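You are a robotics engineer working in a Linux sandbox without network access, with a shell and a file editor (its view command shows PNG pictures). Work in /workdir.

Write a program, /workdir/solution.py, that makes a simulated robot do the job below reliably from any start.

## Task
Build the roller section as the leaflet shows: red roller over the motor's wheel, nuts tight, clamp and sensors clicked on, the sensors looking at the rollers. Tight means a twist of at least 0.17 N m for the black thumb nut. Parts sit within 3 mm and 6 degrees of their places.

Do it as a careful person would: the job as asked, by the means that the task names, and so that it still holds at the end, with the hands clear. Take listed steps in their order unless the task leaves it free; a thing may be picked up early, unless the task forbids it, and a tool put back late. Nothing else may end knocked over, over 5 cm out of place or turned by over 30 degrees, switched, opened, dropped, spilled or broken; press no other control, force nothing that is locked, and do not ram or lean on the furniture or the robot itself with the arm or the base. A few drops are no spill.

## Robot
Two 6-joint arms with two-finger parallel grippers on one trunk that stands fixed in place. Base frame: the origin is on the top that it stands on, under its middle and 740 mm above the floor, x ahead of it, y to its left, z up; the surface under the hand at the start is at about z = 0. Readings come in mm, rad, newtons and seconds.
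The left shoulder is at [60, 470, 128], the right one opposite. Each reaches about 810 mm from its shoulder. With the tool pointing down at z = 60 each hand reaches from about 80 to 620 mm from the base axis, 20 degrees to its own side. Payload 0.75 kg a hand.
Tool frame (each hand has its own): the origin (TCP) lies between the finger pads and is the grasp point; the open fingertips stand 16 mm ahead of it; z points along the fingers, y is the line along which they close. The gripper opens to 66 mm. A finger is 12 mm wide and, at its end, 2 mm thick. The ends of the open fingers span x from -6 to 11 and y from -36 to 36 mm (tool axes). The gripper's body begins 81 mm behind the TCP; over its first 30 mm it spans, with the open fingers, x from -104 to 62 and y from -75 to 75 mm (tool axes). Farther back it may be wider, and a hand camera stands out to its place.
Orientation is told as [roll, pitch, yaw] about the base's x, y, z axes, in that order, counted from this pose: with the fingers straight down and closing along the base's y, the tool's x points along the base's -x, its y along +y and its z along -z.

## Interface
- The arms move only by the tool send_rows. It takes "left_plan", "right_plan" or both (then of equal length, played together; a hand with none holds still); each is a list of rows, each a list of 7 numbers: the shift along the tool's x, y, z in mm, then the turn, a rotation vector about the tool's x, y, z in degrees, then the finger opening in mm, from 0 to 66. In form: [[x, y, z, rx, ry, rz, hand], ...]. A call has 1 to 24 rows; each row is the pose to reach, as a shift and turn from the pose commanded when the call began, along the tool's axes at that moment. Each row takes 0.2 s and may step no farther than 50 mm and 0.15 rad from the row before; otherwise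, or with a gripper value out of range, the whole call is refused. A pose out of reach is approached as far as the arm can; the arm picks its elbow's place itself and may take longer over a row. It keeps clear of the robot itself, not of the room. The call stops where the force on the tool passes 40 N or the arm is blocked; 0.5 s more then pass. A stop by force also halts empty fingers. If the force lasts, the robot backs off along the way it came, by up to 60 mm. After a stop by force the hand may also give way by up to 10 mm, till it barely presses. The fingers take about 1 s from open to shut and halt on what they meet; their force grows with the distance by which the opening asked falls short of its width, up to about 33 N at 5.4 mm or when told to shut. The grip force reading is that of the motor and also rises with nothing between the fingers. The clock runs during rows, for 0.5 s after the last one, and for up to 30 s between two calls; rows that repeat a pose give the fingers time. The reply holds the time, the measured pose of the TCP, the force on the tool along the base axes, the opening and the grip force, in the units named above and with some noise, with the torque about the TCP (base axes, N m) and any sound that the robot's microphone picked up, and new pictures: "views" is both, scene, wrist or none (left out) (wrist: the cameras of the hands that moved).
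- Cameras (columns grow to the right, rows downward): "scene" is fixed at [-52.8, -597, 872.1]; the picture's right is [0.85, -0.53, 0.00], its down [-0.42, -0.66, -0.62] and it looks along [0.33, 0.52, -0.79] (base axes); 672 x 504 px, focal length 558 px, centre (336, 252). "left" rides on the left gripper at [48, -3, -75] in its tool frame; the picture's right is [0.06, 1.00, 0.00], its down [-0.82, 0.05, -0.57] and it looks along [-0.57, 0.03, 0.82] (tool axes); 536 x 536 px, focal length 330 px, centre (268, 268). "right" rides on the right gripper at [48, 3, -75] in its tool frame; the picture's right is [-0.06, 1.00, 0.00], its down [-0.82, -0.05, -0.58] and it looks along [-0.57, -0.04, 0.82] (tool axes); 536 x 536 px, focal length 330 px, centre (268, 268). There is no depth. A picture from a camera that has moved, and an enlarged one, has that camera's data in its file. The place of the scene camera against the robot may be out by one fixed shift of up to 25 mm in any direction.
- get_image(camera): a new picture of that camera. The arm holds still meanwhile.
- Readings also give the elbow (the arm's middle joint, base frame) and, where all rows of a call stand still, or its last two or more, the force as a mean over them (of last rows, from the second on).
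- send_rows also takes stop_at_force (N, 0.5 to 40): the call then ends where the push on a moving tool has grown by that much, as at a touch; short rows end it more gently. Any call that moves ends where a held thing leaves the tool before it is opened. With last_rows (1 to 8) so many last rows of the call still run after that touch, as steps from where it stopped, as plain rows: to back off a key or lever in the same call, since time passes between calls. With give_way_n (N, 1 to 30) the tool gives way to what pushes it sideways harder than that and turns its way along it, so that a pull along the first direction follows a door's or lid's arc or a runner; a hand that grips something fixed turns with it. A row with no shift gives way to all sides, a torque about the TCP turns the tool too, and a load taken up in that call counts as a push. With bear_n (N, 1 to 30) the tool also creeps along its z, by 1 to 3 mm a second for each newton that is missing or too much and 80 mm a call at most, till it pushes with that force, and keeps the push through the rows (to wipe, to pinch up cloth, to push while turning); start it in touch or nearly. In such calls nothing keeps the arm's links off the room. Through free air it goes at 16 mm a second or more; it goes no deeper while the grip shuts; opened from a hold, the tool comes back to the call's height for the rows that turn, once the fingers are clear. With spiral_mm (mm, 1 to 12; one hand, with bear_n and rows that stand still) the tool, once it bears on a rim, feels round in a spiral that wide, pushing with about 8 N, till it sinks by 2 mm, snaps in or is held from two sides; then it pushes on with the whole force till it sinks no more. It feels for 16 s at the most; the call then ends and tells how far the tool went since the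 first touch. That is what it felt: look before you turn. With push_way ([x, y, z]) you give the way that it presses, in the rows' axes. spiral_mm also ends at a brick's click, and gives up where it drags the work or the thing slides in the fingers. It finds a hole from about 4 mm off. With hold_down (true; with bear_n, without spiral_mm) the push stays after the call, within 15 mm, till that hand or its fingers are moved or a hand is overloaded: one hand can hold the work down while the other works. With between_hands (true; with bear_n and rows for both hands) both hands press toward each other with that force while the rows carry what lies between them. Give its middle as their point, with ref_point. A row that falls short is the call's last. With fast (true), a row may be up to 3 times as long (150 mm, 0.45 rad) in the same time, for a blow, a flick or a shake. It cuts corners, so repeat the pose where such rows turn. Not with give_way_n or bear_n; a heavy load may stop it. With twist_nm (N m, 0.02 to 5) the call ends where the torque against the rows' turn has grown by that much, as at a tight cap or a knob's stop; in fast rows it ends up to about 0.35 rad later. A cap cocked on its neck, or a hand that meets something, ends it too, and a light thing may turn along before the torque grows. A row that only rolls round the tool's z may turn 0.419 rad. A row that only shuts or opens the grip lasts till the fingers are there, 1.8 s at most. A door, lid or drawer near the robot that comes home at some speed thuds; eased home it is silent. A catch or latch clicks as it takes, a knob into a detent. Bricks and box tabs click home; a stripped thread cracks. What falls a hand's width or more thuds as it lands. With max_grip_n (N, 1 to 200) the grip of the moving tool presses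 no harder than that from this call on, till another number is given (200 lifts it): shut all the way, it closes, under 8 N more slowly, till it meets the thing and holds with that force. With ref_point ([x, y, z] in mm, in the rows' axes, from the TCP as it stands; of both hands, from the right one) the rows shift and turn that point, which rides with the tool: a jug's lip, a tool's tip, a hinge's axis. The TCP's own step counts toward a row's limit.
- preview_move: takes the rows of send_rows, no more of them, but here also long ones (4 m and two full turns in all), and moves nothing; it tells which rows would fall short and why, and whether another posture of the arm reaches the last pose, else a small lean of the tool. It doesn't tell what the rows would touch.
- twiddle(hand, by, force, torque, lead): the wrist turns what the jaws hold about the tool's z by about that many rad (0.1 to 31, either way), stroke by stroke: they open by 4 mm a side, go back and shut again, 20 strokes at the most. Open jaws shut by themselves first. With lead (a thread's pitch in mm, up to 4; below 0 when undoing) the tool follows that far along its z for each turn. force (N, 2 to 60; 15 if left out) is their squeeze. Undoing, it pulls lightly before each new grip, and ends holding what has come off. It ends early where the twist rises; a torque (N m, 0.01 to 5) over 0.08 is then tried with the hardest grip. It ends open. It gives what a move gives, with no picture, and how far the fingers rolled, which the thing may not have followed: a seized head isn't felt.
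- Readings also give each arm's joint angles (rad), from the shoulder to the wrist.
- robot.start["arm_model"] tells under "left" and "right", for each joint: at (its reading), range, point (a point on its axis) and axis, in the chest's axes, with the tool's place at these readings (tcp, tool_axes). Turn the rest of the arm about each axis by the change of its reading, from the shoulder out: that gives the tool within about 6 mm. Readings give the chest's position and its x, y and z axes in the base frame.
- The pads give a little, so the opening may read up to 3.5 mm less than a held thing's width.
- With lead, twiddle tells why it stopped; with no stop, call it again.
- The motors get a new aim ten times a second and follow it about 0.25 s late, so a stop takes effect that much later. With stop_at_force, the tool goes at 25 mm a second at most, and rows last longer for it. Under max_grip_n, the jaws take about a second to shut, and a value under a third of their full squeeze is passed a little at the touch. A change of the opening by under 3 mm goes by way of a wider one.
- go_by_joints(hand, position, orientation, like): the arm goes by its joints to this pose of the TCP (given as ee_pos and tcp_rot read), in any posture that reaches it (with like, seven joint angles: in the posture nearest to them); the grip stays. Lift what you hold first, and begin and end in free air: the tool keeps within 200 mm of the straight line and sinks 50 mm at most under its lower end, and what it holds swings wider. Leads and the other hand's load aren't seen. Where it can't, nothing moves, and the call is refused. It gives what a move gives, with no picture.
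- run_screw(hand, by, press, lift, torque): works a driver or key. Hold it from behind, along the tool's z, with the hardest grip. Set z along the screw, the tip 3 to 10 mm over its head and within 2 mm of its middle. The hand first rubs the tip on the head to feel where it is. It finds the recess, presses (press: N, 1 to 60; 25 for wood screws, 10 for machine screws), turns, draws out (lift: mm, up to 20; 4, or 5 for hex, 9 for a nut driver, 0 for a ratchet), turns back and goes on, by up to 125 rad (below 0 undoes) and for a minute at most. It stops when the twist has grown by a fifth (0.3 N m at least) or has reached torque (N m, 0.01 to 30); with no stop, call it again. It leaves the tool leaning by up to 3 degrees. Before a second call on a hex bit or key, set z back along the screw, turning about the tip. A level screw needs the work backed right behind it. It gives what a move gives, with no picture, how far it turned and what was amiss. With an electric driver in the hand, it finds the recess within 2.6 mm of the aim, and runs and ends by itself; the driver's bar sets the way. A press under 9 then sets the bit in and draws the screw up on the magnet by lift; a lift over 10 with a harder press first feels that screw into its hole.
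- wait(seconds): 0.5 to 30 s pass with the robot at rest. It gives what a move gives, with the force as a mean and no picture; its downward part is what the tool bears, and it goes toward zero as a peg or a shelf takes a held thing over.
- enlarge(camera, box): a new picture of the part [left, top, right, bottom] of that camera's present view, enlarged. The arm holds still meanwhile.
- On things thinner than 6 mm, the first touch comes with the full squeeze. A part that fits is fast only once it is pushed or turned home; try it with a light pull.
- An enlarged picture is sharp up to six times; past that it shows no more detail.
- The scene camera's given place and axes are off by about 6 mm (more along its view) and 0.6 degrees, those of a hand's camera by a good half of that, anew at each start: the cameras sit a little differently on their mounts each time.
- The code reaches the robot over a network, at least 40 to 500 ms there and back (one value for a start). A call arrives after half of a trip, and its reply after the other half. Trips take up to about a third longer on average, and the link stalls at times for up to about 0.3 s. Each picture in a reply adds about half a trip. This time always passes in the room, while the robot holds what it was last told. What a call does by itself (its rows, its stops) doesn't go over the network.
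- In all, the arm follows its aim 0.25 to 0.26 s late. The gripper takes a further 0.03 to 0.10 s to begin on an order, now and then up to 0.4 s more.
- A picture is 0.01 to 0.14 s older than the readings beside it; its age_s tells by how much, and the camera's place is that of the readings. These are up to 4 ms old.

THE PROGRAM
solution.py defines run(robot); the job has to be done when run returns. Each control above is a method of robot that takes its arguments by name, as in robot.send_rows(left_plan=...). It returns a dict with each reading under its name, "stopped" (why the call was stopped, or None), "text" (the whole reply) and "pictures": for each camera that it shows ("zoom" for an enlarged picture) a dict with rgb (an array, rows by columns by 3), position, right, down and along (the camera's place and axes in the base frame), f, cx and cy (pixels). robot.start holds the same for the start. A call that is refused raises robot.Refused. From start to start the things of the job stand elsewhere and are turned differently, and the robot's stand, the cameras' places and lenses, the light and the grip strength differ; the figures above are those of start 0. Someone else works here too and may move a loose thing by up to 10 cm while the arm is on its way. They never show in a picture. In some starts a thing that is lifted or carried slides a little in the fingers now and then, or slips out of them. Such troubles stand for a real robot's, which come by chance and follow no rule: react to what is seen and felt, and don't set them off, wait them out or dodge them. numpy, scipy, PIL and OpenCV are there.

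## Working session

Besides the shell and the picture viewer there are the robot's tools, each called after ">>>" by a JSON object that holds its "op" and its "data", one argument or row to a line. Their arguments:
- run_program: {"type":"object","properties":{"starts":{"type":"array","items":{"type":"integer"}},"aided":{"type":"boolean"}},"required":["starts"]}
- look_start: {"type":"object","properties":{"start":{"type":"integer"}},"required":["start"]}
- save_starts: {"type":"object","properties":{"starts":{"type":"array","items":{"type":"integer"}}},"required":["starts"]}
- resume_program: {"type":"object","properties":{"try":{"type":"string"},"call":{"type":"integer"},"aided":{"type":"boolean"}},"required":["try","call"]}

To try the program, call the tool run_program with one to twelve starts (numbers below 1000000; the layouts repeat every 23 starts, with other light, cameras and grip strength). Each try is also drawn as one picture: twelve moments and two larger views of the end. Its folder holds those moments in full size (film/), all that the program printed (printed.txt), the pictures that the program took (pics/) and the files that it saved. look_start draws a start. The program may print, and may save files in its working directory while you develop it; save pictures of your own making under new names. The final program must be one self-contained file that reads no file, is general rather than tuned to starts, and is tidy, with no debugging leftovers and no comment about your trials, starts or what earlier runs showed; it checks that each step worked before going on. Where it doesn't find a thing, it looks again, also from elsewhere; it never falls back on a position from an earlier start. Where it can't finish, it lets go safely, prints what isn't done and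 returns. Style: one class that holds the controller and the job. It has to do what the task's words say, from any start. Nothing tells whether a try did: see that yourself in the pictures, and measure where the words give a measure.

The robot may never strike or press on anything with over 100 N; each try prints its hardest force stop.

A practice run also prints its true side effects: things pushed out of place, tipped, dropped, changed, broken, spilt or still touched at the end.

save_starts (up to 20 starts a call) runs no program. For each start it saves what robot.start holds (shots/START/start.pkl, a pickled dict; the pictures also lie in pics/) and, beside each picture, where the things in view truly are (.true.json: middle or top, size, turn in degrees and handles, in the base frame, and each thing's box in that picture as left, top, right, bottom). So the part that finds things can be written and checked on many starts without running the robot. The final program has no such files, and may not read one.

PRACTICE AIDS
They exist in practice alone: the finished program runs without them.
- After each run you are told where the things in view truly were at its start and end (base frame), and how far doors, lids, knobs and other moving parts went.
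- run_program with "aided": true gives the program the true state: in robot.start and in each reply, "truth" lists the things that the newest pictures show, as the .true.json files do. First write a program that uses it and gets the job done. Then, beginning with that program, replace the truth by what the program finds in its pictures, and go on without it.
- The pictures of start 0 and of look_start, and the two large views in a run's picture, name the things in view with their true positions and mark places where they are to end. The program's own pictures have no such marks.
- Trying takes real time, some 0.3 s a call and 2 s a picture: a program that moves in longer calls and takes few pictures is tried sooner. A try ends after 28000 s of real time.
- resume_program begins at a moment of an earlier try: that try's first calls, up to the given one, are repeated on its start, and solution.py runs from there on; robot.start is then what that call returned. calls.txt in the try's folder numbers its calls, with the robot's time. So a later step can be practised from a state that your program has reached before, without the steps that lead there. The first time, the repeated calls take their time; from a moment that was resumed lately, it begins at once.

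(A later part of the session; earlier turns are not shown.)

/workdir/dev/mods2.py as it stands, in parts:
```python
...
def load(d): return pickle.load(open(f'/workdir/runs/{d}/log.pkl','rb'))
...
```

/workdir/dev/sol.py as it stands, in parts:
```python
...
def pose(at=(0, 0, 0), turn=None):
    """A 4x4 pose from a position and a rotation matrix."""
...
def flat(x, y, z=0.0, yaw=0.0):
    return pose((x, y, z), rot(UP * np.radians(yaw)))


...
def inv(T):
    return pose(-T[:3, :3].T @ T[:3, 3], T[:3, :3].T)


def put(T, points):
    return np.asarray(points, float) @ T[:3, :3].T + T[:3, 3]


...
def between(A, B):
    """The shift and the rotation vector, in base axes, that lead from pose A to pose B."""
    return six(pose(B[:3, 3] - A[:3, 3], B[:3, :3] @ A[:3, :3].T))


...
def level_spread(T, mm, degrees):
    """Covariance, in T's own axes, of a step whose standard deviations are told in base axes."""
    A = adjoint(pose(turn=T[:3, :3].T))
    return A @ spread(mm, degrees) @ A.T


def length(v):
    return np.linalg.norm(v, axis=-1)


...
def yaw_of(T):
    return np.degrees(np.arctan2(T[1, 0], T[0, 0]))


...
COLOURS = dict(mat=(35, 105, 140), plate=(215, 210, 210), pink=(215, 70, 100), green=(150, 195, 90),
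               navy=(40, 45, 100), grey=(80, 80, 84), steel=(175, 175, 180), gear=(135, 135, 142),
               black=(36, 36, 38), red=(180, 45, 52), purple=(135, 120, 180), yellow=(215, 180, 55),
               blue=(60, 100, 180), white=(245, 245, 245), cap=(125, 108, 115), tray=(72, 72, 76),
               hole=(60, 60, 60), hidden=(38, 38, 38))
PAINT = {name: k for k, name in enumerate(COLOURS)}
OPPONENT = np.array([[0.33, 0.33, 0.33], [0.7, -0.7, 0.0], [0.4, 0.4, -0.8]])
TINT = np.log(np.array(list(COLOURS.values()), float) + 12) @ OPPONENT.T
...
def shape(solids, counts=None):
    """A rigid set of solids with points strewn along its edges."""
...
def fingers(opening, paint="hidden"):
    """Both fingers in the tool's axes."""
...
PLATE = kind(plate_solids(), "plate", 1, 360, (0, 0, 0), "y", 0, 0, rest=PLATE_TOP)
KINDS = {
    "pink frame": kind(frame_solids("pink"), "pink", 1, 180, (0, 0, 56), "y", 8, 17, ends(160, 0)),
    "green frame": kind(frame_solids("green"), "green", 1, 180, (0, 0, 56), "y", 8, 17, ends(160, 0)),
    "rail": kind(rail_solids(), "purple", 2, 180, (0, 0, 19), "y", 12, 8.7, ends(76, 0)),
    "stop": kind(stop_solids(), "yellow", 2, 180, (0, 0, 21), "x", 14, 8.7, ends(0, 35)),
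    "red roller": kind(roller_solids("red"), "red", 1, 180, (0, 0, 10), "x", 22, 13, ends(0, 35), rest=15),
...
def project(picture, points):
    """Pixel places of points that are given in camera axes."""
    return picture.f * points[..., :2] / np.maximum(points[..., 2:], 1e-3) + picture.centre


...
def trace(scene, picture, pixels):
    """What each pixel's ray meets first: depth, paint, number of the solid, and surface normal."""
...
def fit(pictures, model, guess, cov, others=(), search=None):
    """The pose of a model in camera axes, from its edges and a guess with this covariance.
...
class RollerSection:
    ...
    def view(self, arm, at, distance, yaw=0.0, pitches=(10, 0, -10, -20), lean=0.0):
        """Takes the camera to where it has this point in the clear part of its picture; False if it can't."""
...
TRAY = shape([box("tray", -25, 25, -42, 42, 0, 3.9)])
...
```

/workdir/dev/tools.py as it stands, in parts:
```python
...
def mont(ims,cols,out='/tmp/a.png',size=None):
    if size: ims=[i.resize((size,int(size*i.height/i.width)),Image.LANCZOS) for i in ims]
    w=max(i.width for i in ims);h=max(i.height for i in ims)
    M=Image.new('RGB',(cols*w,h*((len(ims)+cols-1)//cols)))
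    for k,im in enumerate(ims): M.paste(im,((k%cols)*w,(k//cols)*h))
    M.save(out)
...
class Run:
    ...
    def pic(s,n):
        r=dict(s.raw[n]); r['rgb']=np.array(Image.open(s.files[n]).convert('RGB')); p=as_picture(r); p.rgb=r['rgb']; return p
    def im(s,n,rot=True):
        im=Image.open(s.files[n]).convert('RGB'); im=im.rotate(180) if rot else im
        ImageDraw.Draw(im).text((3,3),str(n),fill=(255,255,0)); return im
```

>>> {"op": "run_program", "data": {
  "starts": [1,2,4,5,6,7,9,10]
}}

```text
start 1: the program ran to its end; ended at 143 s after 66 calls; force stops 0; side effects: none; picture: runs/010_start1/film.png
truly, at the start (base frame, mm): gear motor middle [148.0, -254.0, 20.0], turned -118.0 degrees; pink side frame middle [476.0, 222.0, 35.0], turned -91.0 degrees; green side frame middle [470.0, -182.0, 35.0], turned -89.0 degrees; red drive roller middle [325.0, 456.0, 15.0], turned -76.0 degrees; steel roller middle [216.0, 481.0, 15.0], turned -76.0 degrees; steel roller middle [228.0, 432.0, 15.0], turned -76.0 degrees; steel roller middle [240.0, 384.0, 15.0], turned -76.0 degrees; steel roller middle [314.0, 504.0, 15.0], turned -76.0 degrees; steel roller middle [337.0, 407.0, 15.0], turned -76.0 degrees; guide rail middle [247.0, 266.0, 6.0], turned -9.0 degrees; end stop middle [616.0, 410.0, 9.0], turned -98.0 degrees; guide rail middle [334.0, -221.0, 6.0], turned 4.0 degrees; end stop middle [614.0, -299.0, 9.0], turned -81.0 degrees; motor clamp middle [331.0, -437.0, 18.0], turned -124.0 degrees; black thumb nut middle [408.0, -278.0, 8.0], turned 118.0 degrees; black thumb nut middle [343.0, -372.0, 8.0], turned 67.0 degrees
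truly, at the end (base frame, mm): pink side frame middle [476.0, 222.0, 35.0], turned -91.0 degrees; green side frame middle [470.0, -182.0, 35.0], turned -89.0 degrees; red drive roller middle [325.0, 456.0, 15.0], turned -76.0 degrees; steel roller middle [216.0, 481.0, 15.0], turned -76.0 degrees; steel roller middle [228.0, 432.0, 15.0], turned -76.0 degrees; steel roller middle [240.0, 384.0, 15.0], turned -76.0 degrees; steel roller middle [314.0, 504.0, 15.0], turned -76.0 degrees; steel roller middle [337.0, 407.0, 15.0], turned -76.0 degrees; guide rail middle [247.0, 266.0, 6.0], turned -9.0 degrees; end stop middle [616.0, 410.0, 9.0], turned -98.0 degrees; guide rail middle [334.0, -221.0, 6.0], turned 4.0 degrees; end stop middle [614.0, -299.0, 9.0], turned -81.0 degrees; motor clamp middle [331.0, -437.0, 18.0], turned -124.0 degrees; black thumb nut middle [408.0, -278.0, 8.0], turned 118.0 degrees; black thumb nut middle [343.0, -372.0, 8.0], turned 67.0 degrees; black thumb nut middle [390.0, -372.0, 8.0], turned 91.0 degrees

start 2: the program ran to its end; ended at 138 s after 66 calls; force stops 0; side effects: none; picture: runs/010_start2/film.png
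truly, at the start (base frame, mm): gear motor middle [128.0, -186.0, 20.0], turned -103.0 degrees; pink side frame middle [489.0, 214.0, 35.0], turned -91.0 degrees; green side frame middle [481.0, -171.0, 35.0], turned -94.0 degrees; red drive roller middle [350.0, 447.0, 15.0], turned -77.0 degrees; steel roller middle [242.0, 473.0, 15.0], turned -77.0 degrees; steel roller middle [253.0, 424.0, 15.0], turned -77.0 degrees; steel roller middle [264.0, 375.0, 15.0], turned -77.0 degrees; steel roller middle [339.0, 496.0, 15.0], turned -77.0 degrees; steel roller middle [362.0, 398.0, 15.0], turned -77.0 degrees; guide rail middle [298.0, 267.0, 6.0], turned -2.0 degrees; guide rail middle [309.0, -184.0, 6.0], turned 0.0 degrees; end stop middle [420.0, -426.0, 9.0], turned -88.0 degrees; black thumb nut middle [424.0, -223.0, 8.0], turned 67.0 degrees; black thumb nut middle [315.0, -338.0, 8.0], turned 68.0 degrees; black thumb nut middle [216.0, -267.0, 8.0], turned 113.0 degrees; end sensor middle [265.0, -246.0, 14.0], turned -93.0 degrees
truly, at the end (base frame, mm): gear motor middle [128.0, -186.0, 20.0], turned -103.0 degrees; pink side frame middle [489.0, 214.0, 35.0], turned -91.0 degrees; green side frame middle [481.0, -171.0, 35.0], turned -94.0 degrees; red drive roller middle [350.0, 447.0, 15.0], turned -77.0 degrees; steel roller middle [242.0, 473.0, 15.0], turned -77.0 degrees; steel roller middle [253.0, 424.0, 15.0], turned -77.0 degrees; steel roller middle [264.0, 375.0, 15.0], turned -77.0 degrees; steel roller middle [339.0, 496.0, 15.0], turned -77.0 degrees; steel roller middle [362.0, 398.0, 15.0], turned -77.0 degrees; guide rail middle [298.0, 267.0, 6.0], turned -2.0 degrees; end stop middle [512.0, 433.0, 9.0], turned -69.0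 degrees; guide rail middle [309.0, -184.0, 6.0], turned 0.0 degrees; end stop middle [420.0, -426.0, 9.0], turned -88.0 degrees; motor clamp middle [308.0, -410.0, 18.0], turned -106.0 degrees; black thumb nut middle [424.0, -223.0, 8.0], turned 67.0 degrees; black thumb nut middle [424.0, -277.0, 8.0], turned 65.0 degrees

start 4: the program ran to its end; ended at 158 s after 66 calls; force stops 0; side effects: none; picture: runs/010_start4/film.png
truly, at the start (base frame, mm): gear motor middle [152.0, -233.0, 20.0], turned -73.0 degrees; pink side frame middle [484.0, 265.0, 35.0], turned -93.0 degrees; green side frame middle [483.0, -147.0, 35.0], turned -93.0 degrees; red drive roller middle [348.0, 426.0, 15.0], turned -84.0 degrees; steel roller middle [243.0, 465.0, 15.0], turned -84.0 degrees; steel roller middle [248.0, 415.0, 15.0], turned -84.0 degrees; steel roller middle [254.0, 366.0, 15.0], turned -84.0 degrees; steel roller middle [342.0, 476.0, 15.0], turned -84.0 degrees; steel roller middle [353.0, 377.0, 15.0], turned -84.0 degrees; guide rail middle [301.0, 267.0, 6.0], turned 8.0 degrees; end stop middle [480.0, 520.0, 9.0], turned -70.0 degrees; guide rail middle [304.0, -226.0, 6.0], turned -3.0 degrees; end stop middle [593.0, -294.0, 9.0], turned -100.0 degrees; motor clamp middle [301.0, -420.0, 18.0], turned -62.0 degrees; black thumb nut middle [345.0, -175.0, 8.0], turned 92.0 degrees; black thumb nut middle [301.0, -354.0, 8.0], turned 86.0 degrees
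truly, at the end (base frame, mm): gear motor middle [152.0, -233.0, 20.0], turned -73.0 degrees; pink side frame middle [484.0, 265.0, 35.0], turned -93.0 degrees; green side frame middle [483.0, -147.0, 35.0], turned -93.0 degrees; red drive roller middle [348.0, 426.0, 15.0], turned -84.0 degrees; steel roller middle [243.0, 465.0, 15.0], turned -84.0 degrees; steel roller middle [248.0, 415.0, 15.0], turned -84.0 degrees; steel roller middle [254.0, 366.0, 15.0], turned -84.0 degrees; steel roller middle [342.0, 476.0, 15.0], turned -84.0 degrees; steel roller middle [353.0, 377.0, 15.0], turned -84.0 degrees; guide rail middle [301.0, 267.0, 6.0], turned 8.0 degrees; end stop middle [480.0, 520.0, 9.0], turned -70.0 degrees; guide rail middle [304.0, -226.0, 6.0], turned -3.0 degrees; end stop middle [593.0, -294.0, 9.0], turned -100.0 degrees; motor clamp middle [301.0, -420.0, 18.0], turned -62.0 degrees; black thumb nut middle [301.0, -354.0, 8.0], turned 86.0 degrees; black thumb nut middle [392.0, -375.0, 8.0], turned 63.0 degrees

start 5: the program ran to its end; ended at 153 s after 67 calls; force stops 0; side effects: none; picture: runs/010_start5/film.png
truly, at the start (base frame, mm): gear motor middle [137.0, -203.0, 20.0], turned -86.0 degrees; pink side frame middle [473.0, 214.0, 35.0], turned -87.0 degrees; green side frame middle [476.0, -171.0, 35.0], turned -92.0 degrees; red drive roller middle [337.0, 407.0, 15.0], turned -78.0 degrees; steel roller middle [229.0, 435.0, 15.0], turned -78.0 degrees; steel roller middle [240.0, 386.0, 15.0], turned -78.0 degrees; steel roller middle [250.0, 337.0, 15.0], turned -78.0 degrees; steel roller middle [327.0, 456.0, 15.0], turned -78.0 degrees; steel roller middle [348.0, 358.0, 15.0], turned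 -78.0 degrees; guide rail middle [330.0, 266.0, 6.0], turned 4.0 degrees; end stop middle [505.0, 490.0, 9.0], turned -56.0 degrees; guide rail middle [303.0, -205.0, 6.0], turned -12.0 degrees; end stop middle [466.0, -407.0, 9.0], turned -93.0 degrees; black thumb nut middle [328.0, -312.0, 8.0], turned 77.0 degrees; black thumb nut middle [389.0, -282.0, 8.0], turned 81.0 degrees; black thumb nut middle [389.0, -333.0, 8.0], turned 103.0 degrees
truly, at the end (base frame, mm): gear motor middle [137.0, -203.0, 20.0], turned -86.0 degrees; pink side frame middle [473.0, 214.0, 35.0], turned -87.0 degrees; green side frame middle [476.0, -171.0, 35.0], turned -92.0 degrees; red drive roller middle [337.0, 407.0, 15.0], turned -78.0 degrees; steel roller middle [229.0, 435.0, 15.0], turned -78.0 degrees; steel roller middle [240.0, 386.0, 15.0], turned -78.0 degrees; steel roller middle [250.0, 337.0, 15.0], turned -78.0 degrees; steel roller middle [327.0, 456.0, 15.0], turned -78.0 degrees; steel roller middle [348.0, 358.0, 15.0], turned -78.0 degrees; guide rail middle [330.0, 266.0, 6.0], turned 4.0 degrees; end stop middle [505.0, 490.0, 9.0], turned -56.0 degrees; guide rail middle [303.0, -205.0, 6.0], turned -12.0 degrees; end stop middle [466.0, -407.0, 9.0], turned -93.0 degrees; motor clamp middle [280.0, -412.0, 18.0], turned -119.0 degrees; black thumb nut middle [328.0, -312.0, 8.0], turned 77.0 degrees; black thumb nut middle [389.0, -282.0, 8.0], turned 81.0 degrees

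start 6: the program ran to its end; ended at 143 s after 67 calls; force stops 0; side effects: none; picture: runs/010_start6/film.png
truly, at the start (base frame, mm): gear motor middle [175.0, -300.0, 20.0], turned -103.0 degrees; pink side frame middle [474.0, 238.0, 35.0], turned -91.0 degrees; green side frame middle [467.0, -139.0, 35.0], turned -90.0 degrees; red drive roller middle [337.0, 399.0, 15.0], turned -114.0 degrees; steel roller middle [266.0, 485.0, 15.0], turned -114.0 degrees; steel roller middle [246.0, 440.0, 15.0], turned -114.0 degrees; steel roller middle [225.0, 394.0, 15.0], turned -114.0 degrees; steel roller middle [357.0, 445.0, 15.0], turned -114.0 degrees; steel roller middle [317.0, 353.0, 15.0], turned -114.0 degrees; guide rail middle [302.0, 263.0, 6.0], turned 1.0 degrees; end stop middle [577.0, 377.0, 9.0], turned -54.0 degrees; guide rail middle [308.0, -220.0, 6.0], turned 5.0 degrees; end stop middle [613.0, -352.0, 9.0], turned -124.0 degrees; motor clamp middle [267.0, -412.0, 18.0], turned -94.0 degrees; black thumb nut middle [422.0, -285.0, 8.0], turned 90.0 degrees; black thumb nut middle [522.0, -263.0, 8.0], turned 83.0 degrees
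truly, at the end (base frame, mm): gear motor middle [175.0, -300.0, 20.0], turned -103.0 degrees; pink side frame middle [474.0, 238.0, 35.0], turned -91.0 degrees; green side frame middle [467.0, -139.0, 35.0], turned -90.0 degrees; red drive roller middle [337.0, 399.0, 15.0], turned -114.0 degrees; steel roller middle [266.0, 485.0, 15.0], turned -114.0 degrees; steel roller middle [246.0, 440.0, 15.0], turned -114.0 degrees; steel roller middle [225.0, 394.0, 15.0], turned -114.0 degrees; steel roller middle [357.0, 445.0, 15.0], turned -114.0 degrees; steel roller middle [317.0, 353.0, 15.0], turned -114.0 degrees; guide rail middle [302.0, 263.0, 6.0], turned 1.0 degrees; end stop middle [577.0, 377.0, 9.0], turned -54.0 degrees; guide rail middle [308.0, -220.0, 6.0], turned 5.0 degrees; end stop middle [613.0, -352.0, 9.0], turned -124.0 degrees; motor clamp middle [267.0, -412.0, 18.0], turned -94.0 degrees; black thumb nut middle [422.0, -285.0, 8.0], turned 90.0 degrees; black thumb nut middle [522.0, -263.0, 8.0], turned 83.0 degrees

start 7: the program ran to its end; ended at 150 s after 66 calls; force stops 0; side effects: none; picture: runs/010_start7/film.png
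truly, at the start (base frame, mm): gear motor middle [210.0, -302.0, 20.0], turned -95.0 degrees; pink side frame middle [473.0, 236.0, 35.0], turned -92.0 degrees; green side frame middle [472.0, -143.0, 35.0], turned -88.0 degrees; red drive roller middle [369.0, 386.0, 15.0], turned -112.0 degrees; steel roller middle [295.0, 470.0, 15.0], turned -112.0 degrees; steel roller middle [276.0, 424.0, 15.0], turned -112.0 degrees; steel roller middle [257.0, 377.0, 15.0], turned -112.0 degrees; steel roller middle [388.0, 432.0, 15.0], turned -112.0 degrees; steel roller middle [350.0, 339.0, 15.0], turned -112.0 degrees; guide rail middle [297.0, 270.0, 6.0], turned -6.0 degrees; end stop middle [530.0, 495.0, 9.0], turned -127.0 degrees; guide rail middle [235.0, -206.0, 6.0], turned -2.0 degrees; end stop middle [460.0, -414.0, 9.0], turned -50.0 degrees; motor clamp middle [261.0, -424.0, 18.0], turned -84.0 degrees; black thumb nut middle [418.0, -246.0, 8.0], turned 103.0 degrees; black thumb nut middle [414.0, -327.0, 8.0], turned 79.0 degrees
truly, at the end (base frame, mm): gear motor middle [210.0, -302.0, 20.0], turned -95.0 degrees; pink side frame middle [473.0, 236.0, 35.0], turned -92.0 degrees; green side frame middle [472.0, -143.0, 35.0], turned -88.0 degrees; red drive roller middle [369.0, 386.0, 15.0], turned -112.0 degrees; steel roller middle [295.0, 470.0, 15.0], turned -112.0 degrees; steel roller middle [276.0, 424.0, 15.0], turned -112.0 degrees; steel roller middle [257.0, 377.0, 15.0], turned -112.0 degrees; steel roller middle [388.0, 432.0, 15.0], turned -112.0 degrees; steel roller middle [350.0, 339.0, 15.0], turned -112.0 degrees; guide rail middle [297.0, 270.0, 6.0], turned -6.0 degrees; end stop middle [530.0, 495.0, 9.0], turned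 -127.0 degrees; guide rail middle [235.0, -206.0, 6.0], turned -2.0 degrees; end stop middle [460.0, -414.0, 9.0], turned -50.0 degrees; motor clamp middle [261.0, -424.0, 18.0], turned -84.0 degrees; black thumb nut middle [418.0, -246.0, 8.0], turned 103.0 degrees; black thumb nut middle [414.0, -327.0, 8.0], turned 79.0 degrees

start 9: the program ran to its end; ended at 148 s after 66 calls; force stops 0; side effects: none; picture: runs/010_start9/film.png
truly, at the start (base frame, mm): gear motor middle [165.0, -247.0, 20.0], turned -88.0 degrees; pink side frame middle [487.0, 230.0, 35.0], turned -88.0 degrees; green side frame middle [468.0, -161.0, 35.0], turned -91.0 degrees; red drive roller middle [321.0, 433.0, 15.0], turned -100.0 degrees; steel roller middle [230.0, 499.0, 15.0], turned -100.0 degrees; steel roller middle [222.0, 450.0, 15.0], turned -100.0 degrees; steel roller middle [214.0, 400.0, 15.0], turned -100.0 degrees; steel roller middle [329.0, 482.0, 15.0], turned -100.0 degrees; steel roller middle [312.0, 384.0, 15.0], turned -100.0 degrees; guide rail middle [272.0, 292.0, 6.0], turned -4.0 degrees; end stop middle [566.0, 450.0, 9.0], turned -97.0 degrees; guide rail middle [310.0, -188.0, 6.0], turned 2.0 degrees; end stop middle [558.0, -265.0, 9.0], turned -69.0 degrees; motor clamp middle [206.0, -433.0, 18.0], turned -95.0 degrees; black thumb nut middle [375.0, -239.0, 8.0], turned 90.0 degrees; black thumb nut middle [411.0, -318.0, 8.0], turned 113.0 degrees
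truly, at the end (base frame, mm): gear motor middle [165.0, -247.0, 20.0], turned -88.0 degrees; pink side frame middle [487.0, 230.0, 35.0], turned -88.0 degrees; green side frame middle [468.0, -161.0, 35.0], turned -91.0 degrees; red drive roller middle [321.0, 433.0, 15.0], turned -100.0 degrees; steel roller middle [230.0, 499.0, 15.0], turned -100.0 degrees; steel roller middle [222.0, 450.0, 15.0], turned -100.0 degrees; steel roller middle [214.0, 400.0, 15.0], turned -100.0 degrees; steel roller middle [329.0, 482.0, 15.0], turned -100.0 degrees; steel roller middle [312.0, 384.0, 15.0], turned -100.0 degrees; guide rail middle [272.0, 292.0, 6.0], turned -4.0 degrees; end stop middle [566.0, 450.0, 9.0], turned -97.0 degrees; guide rail middle [310.0, -188.0, 6.0], turned 2.0 degrees; end stop middle [558.0, -265.0, 9.0], turned -69.0 degrees; motor clamp middle [206.0, -433.0, 18.0], turned -95.0 degrees; black thumb nut middle [375.0, -239.0, 8.0], turned 90.0 degrees; black thumb nut middle [411.0, -318.0, 8.0], turned 113.0 degrees

start 10: the program ran to its end; ended at 151 s after 67 calls; force stops 0; side effects: none; picture: runs/010_start10/film.png
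truly, at the start (base frame, mm): gear motor middle [141.0, -222.0, 20.0], turned -103.0 degrees; pink side frame middle [478.0, 228.0, 35.0], turned -87.0 degrees; green side frame middle [473.0, -152.0, 35.0], turned -91.0 degrees; steel roller middle [198.0, 438.0, 15.0], turned -77.0 degrees; steel roller middle [209.0, 389.0, 15.0], turned -77.0 degrees; steel roller middle [221.0, 340.0, 15.0], turned -77.0 degrees; steel roller middle [296.0, 460.0, 15.0], turned -77.0 degrees; steel roller middle [318.0, 363.0, 15.0], turned -77.0 degrees; guide rail middle [316.0, 274.0, 6.0], turned -2.0 degrees; end stop middle [520.0, 507.0, 9.0], turned -121.0 degrees; guide rail middle [291.0, -210.0, 6.0], turned -4.0 degrees; end stop middle [558.0, -275.0, 9.0], turned -123.0 degrees; motor clamp middle [130.0, -357.0, 18.0], turned -118.0 degrees; black thumb nut middle [365.0, -269.0, 8.0], turned 101.0 degrees; black thumb nut middle [274.0, -333.0, 8.0], turned 128.0 degrees; black thumb nut middle [380.0, -399.0, 8.0], turned 81.0 degrees
truly, at the end (base frame, mm): gear motor middle [141.0, -222.0, 20.0], turned -103.0 degrees; pink side frame middle [478.0, 228.0, 35.0], turned -87.0 degrees; green side frame middle [473.0, -152.0, 35.0], turned -91.0 degrees; red drive roller middle [307.0, 411.0, 15.0], turned -77.0 degrees; steel roller middle [198.0, 438.0, 15.0], turned -77.0 degrees; steel roller middle [209.0, 389.0, 15.0], turned -77.0 degrees; steel roller middle [221.0, 340.0, 15.0], turned -77.0 degrees; steel roller middle [296.0, 460.0, 15.0], turned -77.0 degrees; steel roller middle [318.0, 363.0, 15.0], turned -77.0 degrees; guide rail middle [316.0, 274.0, 6.0], turned -2.0 degrees; end stop middle [520.0, 507.0, 9.0], turned -121.0 degrees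; guide rail middle [291.0, -210.0, 6.0], turned -4.0 degrees; end stop middle [558.0, -275.0, 9.0], turned -123.0 degrees; motor clamp middle [130.0, -357.0, 18.0], turned -118.0 degrees; black thumb nut middle [365.0, -269.0, 8.0], turned 101.0 degrees; black thumb nut middle [274.0, -333.0, 8.0], turned 128.0 degrees
```

```bash
cd /workdir/runs; for s in 1 2 4 5 6 7 9 10; do echo "start $s: $(grep ' plate sup' 010_start$s/dev.txt | awk '{printf "%s ", $6}')"; grep -E "errors" 010_start$s/dev.txt | cut -c1-330; done; ls 010_start1; cd ../dev; python -c "
from tools import *
ims=[]
for s in (1,2,4,5,6,7,9,10):
    r=Run('010_start%d'%s); V=r.log['views']; print(s,len(V))
    ims+=[r.im(V[k]['n']) for k in (3,-3,-1)]
mont(ims,6,size=330)"
```

```text
start 1: 0.96 0.94 0.99 0.97 0.98 0.98 0.98 0.98 0.98 0.98 0.99 0.98 0.98 0.97 0.99 0.98 0.97 
left errors [-0.21  0.34  0.06 -0.01 -0.18  3.49] [-0.17 -0.05  0.1  -0.03  0.12  0.09] [-0.01  0.    0.17  0.31] mount [5.30 -1.93 4.85 | -0.48 0.24 -0.12] drag [[-0.9, 0.6, -1.2, -1.3, 0.0, 0.3], [-0.1, -2.4, -0.1, -0.3, -0.3, -0.6]]
right errors [-0.64  0.4  -0.13  1.04  0.06 -1.29] [-0.05 -0.19 -0.03 -0.03  0.19  0.07] [-0.01  0.03  0.12  0.27] mount [-2.23 3.12 -1.31 | -0.08 -0.08 -0.26] drag [[-0.7, 5.1, -2.5, 0.9, 0.9, -0.1], [0.3, -6.3, -2.6, -1.2, -2.3, 0.4]]
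start 2: 0.92 0.88 0.98 0.95 0.98 0.98 0.98 0.97 0.97 0.96 0.98 0.96 0.98 0.97 0.98 0.97 0.96 
left errors [ 0.83  0.38  0.34 -1.7  -0.01 -0.19] [-0.49 -0.17 -0.09 -0.07  0.38  0.08] [-0.02  0.05  0.14  0.08] mount [0.23 -1.21 1.48 | -0.01 0.13 -0.28] drag [[-1.2, -0.7, 0.8, 0.9, 0.3, -1.2], [0.4, -4.0, -2.5, -1.5, -2.1, -0.9]]
right errors [-1.15  0.55 -0.03  2.42  3.23 -2.73] [-0.27 -0.21  0.18 -0.03  0.16  0.08] [-0.02 -0.11  0.1  -0.08] mount [2.19 4.20 0.47 | -0.45 -0.04 -0.02] drag [[0.2, 4.1, -2.0, -1.2, 3.0, 0.1], [-0.2, -1.8, -0.0, -1.5, -2.3, -0.6]]
start 4: 0.94 0.97 0.98 0.96 0.98 0.96 0.97 0.97 0.98 0.98 0.99 0.97 0.99 0.97 0.98 0.98 0.98 
left errors [-0.26  0.2   0.51  2.66 -0.64 -2.87] [-0.39 -0.18  0.06 -0.03  0.33  0.05] [-0.03 -0.02  0.06  0.06] mount [-2.67 0.39 -0.53 | 0.15 -0.23 -0.03] drag [[-0.9, -0.5, 2.7, -0.7, -2.0, -0.5], [-0.2, -7.0, -0.7, -1.6, -0.5, 0.7]]
right errors [-0.35  0.33  0.21 -1.15  2.16 -0.13] [-0.04 -0.19 -0.2  -0.05  0.14  0.06] [-0.01  0.08  0.11  0.05] mount [2.55 2.01 -0.45 | 0.27 0.09 -0.01] drag [[1.6, 1.8, -2.0, -0.6, 2.3, 2.1], [-0.4, -4.9, -4.1, -1.8, -2.3, -1.0]]
start 5: 0.96 0.93 0.98 0.95 0.98 0.96 0.97 0.97 0.97 0.98 0.99 0.98 0.98 0.97 0.98 0.98 0.98 
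left errors [ 0.43  0.41  0.29 -1.73  0.18 -3.37] [-0.53 -0.08  0.1  -0.05  0.11  0.05] [-0.   -0.04  0.13 -0.05] mount [-1.35 -0.11 -0.16 | 0.15 0.19 -0.26] drag [[0.2, 0.3, 1.2, 1.0, -1.3, -0.3], [0.2, -3.4, -1.4, -0.8, -1.4, -0.7]]
right errors [ 0.53  0.85 -0.47 -0.54 -0.3  -1.31] [-0.35 -0.26  0.12 -0.01  0.29  0.02] [-0.   -0.06  0.02  0.07] mount [4.61 -3.06 -5.82 | 0.09 -0.08 0.07] drag [[-1.0, 1.0, 0.9, -0.2, -1.6, -0.9], [0.3, -1.6, -0.5, -1.2, 0.7, 0.2]]
start 6: 0.88 0.89 0.98 0.96 0.98 0.98 0.96 0.97 0.98 0.98 0.98 0.98 0.98 0.97 0.98 0.97 0.97 
left errors [-2.05  0.03  0.31  5.28  1.3  -2.39] [-0.18 -0.1   0.33  0.05  0.29  0.07] [-0.02 -0.02 -0.05 -0.03] mount [0.14 -1.08 -7.55 | 0.13 0.19 0.01] drag [[-0.1, -1.1, 1.5, -0.7, 0.4, 0.1], [0.2, -4.6, -1.8, -1.6, -2.3, -1.5]]
right errors [ 0.47  0.25 -0.05 -2.2   0.33  0.94] [ 0.19 -0.11 -0.37 -0.05  0.16  0.05] [0.01 0.18 0.17 0.34] mount [-0.34 2.40 -3.19 | -0.19 -0.09 -0.15] drag [[-0.1, 1.1, -1.1, -0.9, 1.6, -0.7], [-0.7, -3.4, -2.7, -0.8, -2.4, 0.7]]
start 7: 0.86 0.85 0.98 0.96 0.98 0.97 0.96 0.96 0.98 0.89 0.98 0.96 0.98 0.97 0.97 0.97 0.97 
left errors [-1.25  0.02  0.08  4.38 -0.91 -1.74] [-0.1  -0.05  0.31 -0.02  0.1   0.07] [-0.02  0.01  0.11  0.18] mount [1.01 -0.43 1.07 | -0.35 0.03 -0.07] drag [[0.3, -3.6, 3.6, -0.4, -2.7, 1.5], [-1.3, -3.9, -0.2, -1.4, -1.5, -0.1]]
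right errors [-0.35  0.28 -0.12 -1.57  1.65 -2.05] [ 0.2   0.01 -0.01 -0.16  0.18  0.04] [0.01 0.12 0.39 0.39] mount [1.49 0.34 0.25 | -0.07 0.07 0.06] drag [[0.9, 6.9, -1.1, 0.6, -2.2, 0.9], [-0.1, -0.6, -0.5, -1.4, -0.9, -0.2]]
start 9: 0.97 0.96 0.98 0.97 0.98 0.96 0.97 0.98 0.99 0.97 0.99 0.97 0.99 0.98 0.98 0.98 0.98 
left errors [ 1.65  0.85 -0.23 -6.8  -0.83  0.97] [-0.08 -0.27  0.02 -0.12  0.43  0.1 ] [-0.01  0.1   0.31  0.48] mount [1.09 1.38 -0.50 | -0.21 -0.13 0.06] drag [[0.7, -1.2, 0.2, 0.4, 0.4, 1.5], [0.6, -7.2, 0.1, -1.6, -0.0, -0.3]]
right errors [-0.7   0.44 -0.32  3.45 -1.91  1.94] [-0.11 -0.19 -0.03  0.06  0.09  0.03] [-0.01  0.02 -0.14  0.29] mount [-2.15 -3.44 -6.39 | 0.17 -0.02 -0.21] drag [[-0.5, 0.1, 0.8, -0.7, -0.6, -0.3], [0.7, -4.3, -0.2, -1.1, -1.8, -0.4]]
start 10: 0.94 0.92 0.98 0.95 0.98 0.95 0.96 0.96 0.96 0.95 0.98 0.97 0.98 0.95 0.97 0.97 0.96 
left errors [ 1.67  0.86 -0.46 -4.27  0.43  1.3 ] [ 0.   -0.31 -0.18 -0.06  0.26  0.02] [0.   0.13 0.07 0.35] mount [-2.93 2.36 3.85 | -0.42 -0.02 -0.01] drag [[-0.5, -0.5, 1.0, -0.0, 1.0, 0.7], [0.5, -5.3, -2.1, -0.8, -2.1, -0.2]]
right errors [ 0.4   0.82 -0.27 -1.71  1.32 -1.8 ] [-0.26 -0.32 -0.06  0.05  0.15  0.01] [-0.    0.07 -0.14  0.18] mount [-1.58 1.24 -0.28 | -0.10 -0.03 0.19] drag [[-0.3, 4.0, -1.5, 1.1, 2.4, -1.5], [-0.4, -3.1, -1.3, -1.3, -2.1, -0.8]]
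calls.txt
dev.txt
film
film.png
log.pkl
pics
printed.txt
solution.py
1 12
2 12
4 12
5 12
6 12
7 12
9 12
10 12
```

View /tmp/a.png

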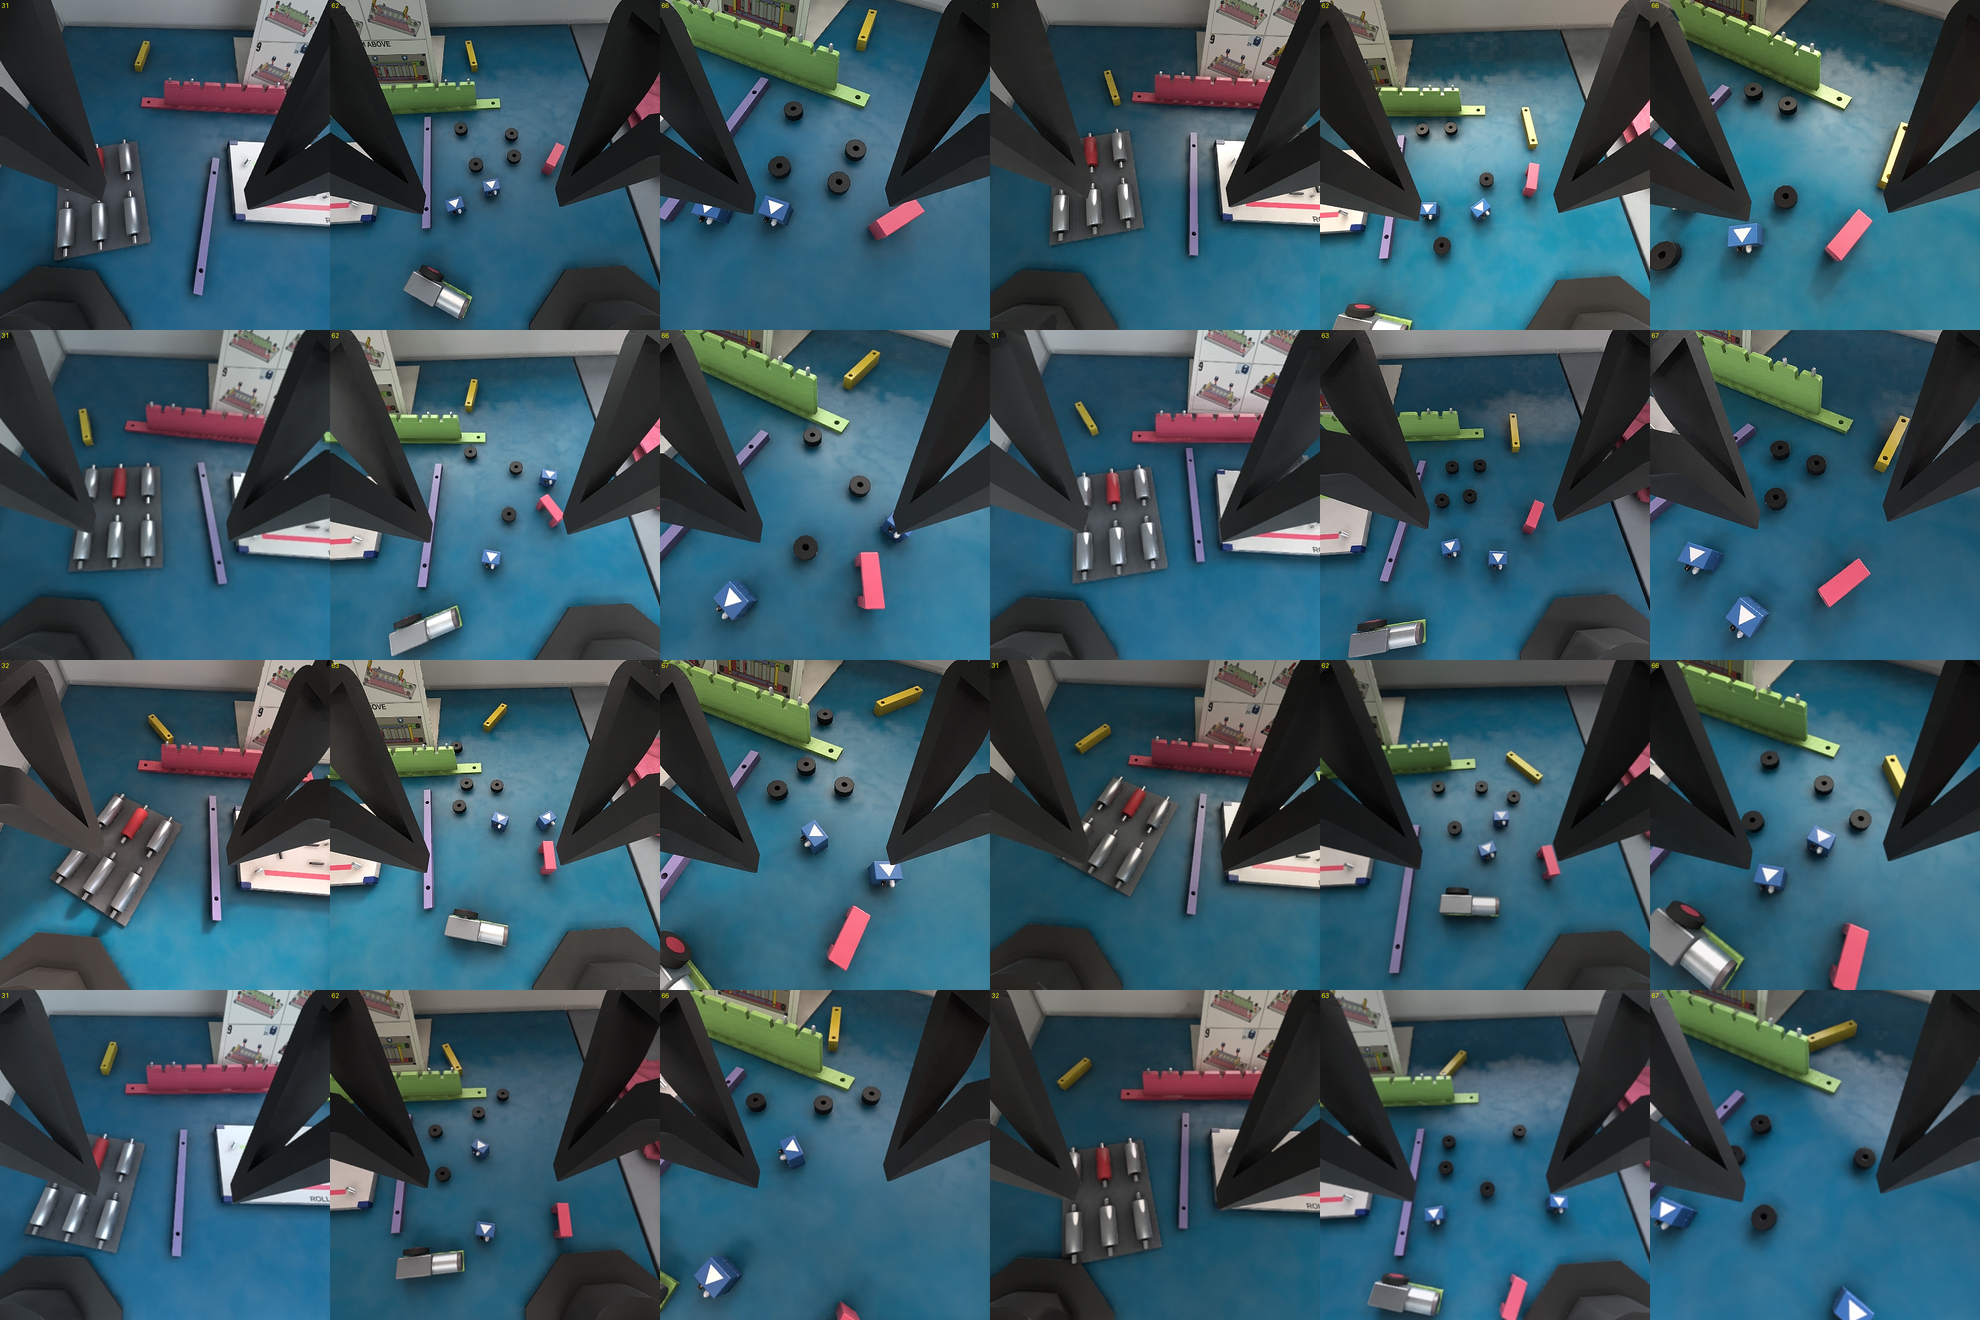

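```bash
cd /workdir/dev; python - <<'EOF'
import json,glob
f=glob.glob('/workdir/shots/1/pics/*.true.json'); print(f)
d=json.load(open(f[0])); print(type(d), len(d)); print(json.dumps(d)[:700])
for s in range(23):
    T={}
    for f in glob.glob(f'/workdir/shots/{s}/pics/*.true.json'):
        d=json.load(open(f)); d=d if isinstance(d,list) else d.get('things',d)
        for t in d: T[(t['name'],tuple(t['middle']))]=t
    import collections
    print(s,len(T),dict(collections.Counter(k[0].split()[-1] for k in T)))
EOF
```

```text
['/workdir/shots/1/pics/000_scene.true.json', '/workdir/shots/1/pics/000_right.true.json', '/workdir/shots/1/pics/000_left.true.json']
<class 'dict'> 2
{"time_s": 0.0, "things": [{"name": "gear motor", "centre": [148.0, -254.0, 20.0], "size": [84.0, 34.0, 40.0], "yaw": -118.0, "tilt": 0, "foot_top_z": [0.0, 40.0], "box": [318, 374, 331, 424]}, {"name": "pink side frame", "centre": [476.0, 222.0, 35.0], "size": [348.0, 24.0, 69.0], "yaw": -91.0, "tilt": 0, "foot_top_z": [0.0, 69.0], "box": [332, 138, 363, 176]}, {"name": "green side frame", "centre": [470.0, -182.0, 35.0], "size": [348.0, 24.0, 69.0], "yaw": -89.0, "tilt": 0, "foot_top_z": [0.0, 69.0], "box": [409, 249, 517, 381]}, {"name": "red drive roller", "centre": [325.0, 456.0, 15.0], "size": [22.0, 80.0, 22.0], "yaw": -76.0, "tilt": 0, "foot_top_z": [4.0, 26.0], "box": [256, 133, 283Traceback (most recent call last):
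  File "<stdin>", line 8, in <module>
KeyError: 'middle'
```

```bash
cd /workdir/dev; cat >> tools.py <<'EOF'
NAMES={'gear motor':'motor','pink side frame':'pink frame','green side frame':'green frame','red drive roller':'red roller','steel roller':'steel roller','guide rail':'rail','end stop':'stop','motor clamp':'clamp','black thumb nut':'nut','end sensor':'sensor'}
def truth(s):
    T={}
    for f in glob.glob(f'/workdir/shots/{s%23}/pics/*.true.json'):
        for t in json.load(open(f))['things']: T[(t['name'],tuple(t['centre']))]=t
    out=[]
    for t in T.values():
        if t['name'] not in NAMES: continue
        n=NAMES[t['name']]; k=KINDS[n]; c=k.model.corners; mid=(c.min(0)+c.max(0))/2
        out.append((n,flat(t['centre'][0],t['centre'][1],k.rest,t['yaw'])@pose((-mid[0],-mid[1],0))))
    return out
EOF
cat > label.py <<'EOF'
from tools import *
import collections
DATA=[]
for s in (1,2,4,5,6,7,9,10):
    r=Run('010_start%d'%s); tr=truth(s); print(s,dict(collections.Counter(n for n,_ in tr)))
    for v in r.log['views']:
        p=r.pic(v['n']); view=inv(v['camera']); items=[]
        base=[(fingers(round(v['width'])),inv(v['mount'])),(PLATE.model,view@v['plate'])]
        for i,(n,T) in enumerate(tr):
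            uv=project(p,put(view@T,KINDS[n].model.corners))
            if not ((uv>0)&(uv<536)).all(1).any(): continue
            others=base+[(KINDS[m].model,view@U) for j,(m,U) in enumerate(tr) if j!=i]+[(TRAY,view@flat(U[0,3],U[1,3],0,yaw_of(U))) for m,U in tr if 'roller' in m]
            f=fit([p],KINDS[n].model,view@T,level_spread(T,(6,6,1),(0.3,0.3,2)),others)
            items.append((n,f.T,f.support,f.count,between(T,v['camera']@f.T)))
        DATA.append(dict(s=s,v=v,items=items,base=base))
pickle.dump(DATA,open('labels.pkl','wb'))
by=collections.defaultdict(list)
for d in DATA:
    for n,T,sup,c,b in d['items']:
        if c>8: by[n].append((sup,c,length(b[:2])))
for n,x in by.items(): x=np.array(x); print(n,len(x),'sup',np.percentile(x[:,0],[5,25,50,75]),'count',np.percentile(x[:,1],[25,50,75]),'off',np.percentile(x[:,2],[50,90]))
EOF
time python label.py
```

```text
1 {'motor': 1, 'pink frame': 1, 'green frame': 1, 'red roller': 1, 'steel roller': 5, 'rail': 2, 'stop': 2, 'clamp': 1, 'nut': 2}
2 {'motor': 1, 'pink frame': 1, 'green frame': 1, 'red roller': 1, 'steel roller': 5, 'rail': 2, 'stop': 1, 'nut': 3, 'sensor': 1}
4 {'motor': 1, 'pink frame': 1, 'green frame': 1, 'red roller': 1, 'steel roller': 5, 'rail': 2, 'stop': 2, 'clamp': 1, 'nut': 2}
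5 {'motor': 1, 'pink frame': 1, 'green frame': 1, 'red roller': 1, 'steel roller': 5, 'rail': 2, 'stop': 2, 'nut': 3}
6 {'motor': 1, 'pink frame': 1, 'green frame': 1, 'red roller': 1, 'steel roller': 5, 'rail': 2, 'stop': 2, 'clamp': 1, 'nut': 2}
7 {'motor': 1, 'pink frame': 1, 'green frame': 1, 'red roller': 1, 'steel roller': 5, 'rail': 2, 'stop': 2, 'clamp': 1, 'nut': 2}
9 {'motor': 1, 'pink frame': 1, 'green frame': 1, 'red roller': 1, 'steel roller': 5, 'rail': 2, 'stop': 2, 'clamp': 1, 'nut': 2}
10 {'motor': 1, 'pink frame': 1, 'green frame': 1, 'steel roller': 5, 'rail': 2, 'stop': 2, 'clamp': 1, 'nut': 3}
pink frame 58 sup [0.56 0.73 0.81 0.86] count [ 96.5  128.   159.75] off [ 5.15 12.04]
green frame 64 sup [0.53 0.76 0.82 0.88] count [ 76.5 103.  134. ] off [ 7.1  14.13]
rail 98 sup [0.52 0.77 0.9  0.94] count [55.  71.5 95. ] off [ 6.25 12.61]
stop 68 sup [0.37 0.6  0.73 0.78] count [31.5 40.5 50. ] off [ 7.94 13.1 ]
red roller 26 sup [0.62 0.78 0.8  0.84] count [36.25 49.   55.75] off [ 9.59 14.61]
steel roller 135 sup [0.37 0.63 0.74 0.83] count [31.5 44.  54. ] off [ 7.22 13.01]
motor 26 sup [0.38 0.79 0.84 0.88] count [32.   58.5  81.75] off [ 5.49 10.01]
nut 98 sup [0.63 0.76 0.8  0.83] count [14. 15. 16.] off [5.63 9.76]
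clamp 15 sup [0.79 0.86 0.91 0.92] count [32. 36. 41.] off [3.92 8.57]
sensor 4 sup [0.41 0.57 0.71 0.79] count [25.5 31.  37. ] off [9.09 9.29]
real	0m38.068s
user	0m37.605s
sys	0m0.164s
```

```bash
cd /workdir/dev; cat > col.py <<'EOF'
from tools import *
import collections
DATA=pickle.load(open('labels.pkl','rb')); runs={}
by=collections.defaultdict(list); off=collections.defaultdict(list)
g=np.stack(np.meshgrid(np.arange(2,536,2.0),np.arange(2,536,2.0)),-1); shp=g.shape[:2]
for d in DATA:
    r=runs.setdefault(d['s'],None) or Run('010_start%d'%d['s']); runs[d['s']]=r
    p=r.pic(d['v']['n']); good=[(KINDS[n].model,T) for n,T,sup,c,b in d['items'] if sup>0.6 and c>8]
    off[d['s'],d['v']['side']]+=[b[:2] for n,T,sup,c,b in d['items'] if sup>0.7 and c>8]
    dep,paint,sol,nrm=trace(good+d['base'],p,g.reshape(-1,2)); paint=paint.reshape(shp); 
    ng=sum(len(m.solids) for m,T in good); sol=sol.reshape(shp)
    col=p.soft[g[...,1].astype(int),g[...,0].astype(int)]; tint=np.log(col+12)@OPPONENT.T
    teal=length((tint-TINT[0])[...,1:])<0.35; mat=np.median(tint[teal],0)
    by['matmed'].append(mat[None])
    for k,name in enumerate(COLOURS):
        m=cv2.erode((paint==k).astype(np.uint8),np.ones((2,2)) if name in('white','blue','black') else np.ones((3,3)))>0
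        if name=='mat': m=teal
        elif name not in ('plate','hidden'): m&=(sol<ng)
        if m.sum():
            x=tint[m]; x=x[np.random.permutation(len(x))[:300]]
            by[name].append(np.c_[x,np.tile(mat,(len(x),1))])
for k,v in off.items(): print(k,np.mean(v,0),np.std(v,0))
m=np.vstack(by.pop('matmed')); print('mat med',m.mean(0),m.std(0)); m0=m.mean(0)
for n,x in by.items():
    x=np.vstack(x); A=np.c_[np.ones(len(x)),x[:,3:]-m0]; 
    co=np.array([np.linalg.lstsq(A[:,[0,1+j]],x[:,j],rcond=None)[0] for j in range(3)])
    y=x[:,:3]-(x[:,3:]-m0)*(0.7,0.3,0.4)
    print('%7s'%n,len(x),'now',TINT[PAINT[n]],'med',np.median(y,0),'p5',np.percentile(y,5,0),'p95',np.percentile(y,95,0),'slope',co[:,1],'rgb',(np.exp(np.linalg.solve(OPPONENT,np.median(y,0)))-12).round())
pickle.dump(dict(by),open('cols.pkl','wb'))
EOF
python col.py
```

```text
(1, 'left') [ 2.26 -1.78] [1.12 0.9 ]
(1, 'right') [0.77 0.77] [1.11 1.06]
(2, 'left') [-0.27  2.9 ] [2.11 2.12]
(2, 'right') [-8.48  1.76] [1.21 1.16]
(4, 'left') [-2.47 -6.97] [4.11 4.01]
(4, 'right') [-6.82 -4.  ] [1.31 1.31]
(5, 'left') [-0.75  1.47] [1.41 1.33]
(5, 'right') [1.19 2.29] [1.47 1.7 ]
(6, 'left') [-5.84 -9.66] [2.92 3.67]
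(6, 'right') [-3.33 -3.09] [1.57 1.64]
(7, 'left') [-0.36 -9.09] [4.64 3.91]
(7, 'right') [-3.93 -5.48] [1.77 1.53]
(9, 'left') [ 5.08 12.56] [3.65 4.37]
(9, 'right') [6.24 6.59] [1.13 1.59]
(10, 'left') [1.06 9.14] [3.56 2.84]
(10, 'right') [-4.33 -1.73] [1.51 1.98]
mat med [ 4.34 -0.49 -0.45] [0.18 0.03 0.03]
    mat 28800 now [ 4.5  -0.64 -0.57] med [ 4.34 -0.49 -0.44] p5 [ 3.97 -0.64 -0.55] p95 [ 4.58 -0.39 -0.37] slope [0.87 0.99 0.95] rgb [ 35.  82. 103.]
  plate 20943 now [5.36 0.02 0.01] med [5.23 0.02 0.04] p5 [ 4.73 -0.03 -0.04] p95 [5.44 0.06 0.07] slope [0.35 0.1  0.8 ] rgb [192. 185. 179.]
   pink 19308 now [4.8  0.71 0.16] med [4.52 0.55 0.14] p5 [4.04 0.41 0.09] p95 [4.97 0.62 0.2 ] slope [0.67 0.05 0.78] rgb [139.  57.  73.]
  green 17295 now [ 4.96 -0.17  0.47] med [ 4.6  -0.17  0.35] p5 [ 4.08 -0.23  0.25] p95 [ 5.13 -0.1   0.43] slope [ 0.15 -0.03  0.66] rgb [ 94. 124.  66.]
  steel 14838 now [ 5.19 -0.   -0.02] med [ 4.93 -0.01 -0.02] p5 [ 4.48 -0.07 -0.09] p95 [5.44 0.03 0.02] slope [1.   0.31 0.65] rgb [131. 134. 136.]
 purple 19452 now [ 4.99  0.08 -0.26] med [ 4.9   0.05 -0.19] p5 [ 3.97 -0.02 -0.28] p95 [ 5.08  0.09 -0.13] slope [0.39 0.02 0.85] rgb [123. 114. 154.]
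 hidden 28800 now [3.87 0.   0.  ] med [ 3.77 -0.01 -0.01] p5 [ 3.32 -0.06 -0.07] p95 [4.3  0.04 0.05] slope [0.42 0.09 0.77] rgb [33. 33. 34.]
 yellow 9745 now [4.91 0.12 0.91] med [4.82 0.08 0.72] p5 [3.98 0.02 0.37] p95 [5.22 0.12 0.88] slope [0.56 0.5  0.79] rgb [174. 154.  60.]
   hole 186 now [ 4.23  0.   -0.  ] med [ 3.66  0.04 -0.09] p5 [ 3.14 -0.43 -0.39] p95 [4.7  0.56 0.89] slope [0.47 2.6  0.57] rgb [28. 25. 31.]
  black 13228 now [ 3.85  0.   -0.03] med [ 3.85  0.   -0.  ] p5 [ 3.08 -0.27 -0.27] p95 [4.35 0.05 0.05] slope [0.68 0.27 0.88] rgb [37. 36. 37.]
    red 6127 now [4.44 0.85 0.39] med [4.44 0.66 0.29] p5 [4.14 0.51 0.24] p95 [4.69 0.75 0.36] slope [0.48 0.8  1.22] rgb [148.  51.  58.]
   gear 4524 now [ 4.96 -0.   -0.04] med [ 4.8  -0.   -0.01] p5 [ 4.42 -0.11 -0.13] p95 [5.01 0.03 0.03] slope [ 0.8  -0.09  0.49] rgb [114. 115. 117.]
    cap 633 now [4.8  0.09 0.01] med [4.55 0.05 0.01] p5 [ 3.82 -0.05 -0.09] p95 [4.92 0.1  0.05] slope [0.56 0.02 0.45] rgb [91. 84. 86.]
   blue 398 now [ 4.7  -0.31 -0.61] med [ 4.62 -0.28 -0.43] p5 [ 3.96 -0.43 -0.51] p95 [ 4.88 -0.13 -0.23] slope [ 3.33 -2.51 -3.9 ] rgb [ 61.  97. 141.]
  white 56 now [ 5.49  0.   -0.  ] med [ 5.26  0.02 -0.  ] p5 [ 4.82 -0.09 -0.22] p95 [5.28 0.02 0.  ] slope [-0.59  1.56  6.33] rgb [194. 189. 192.]
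```

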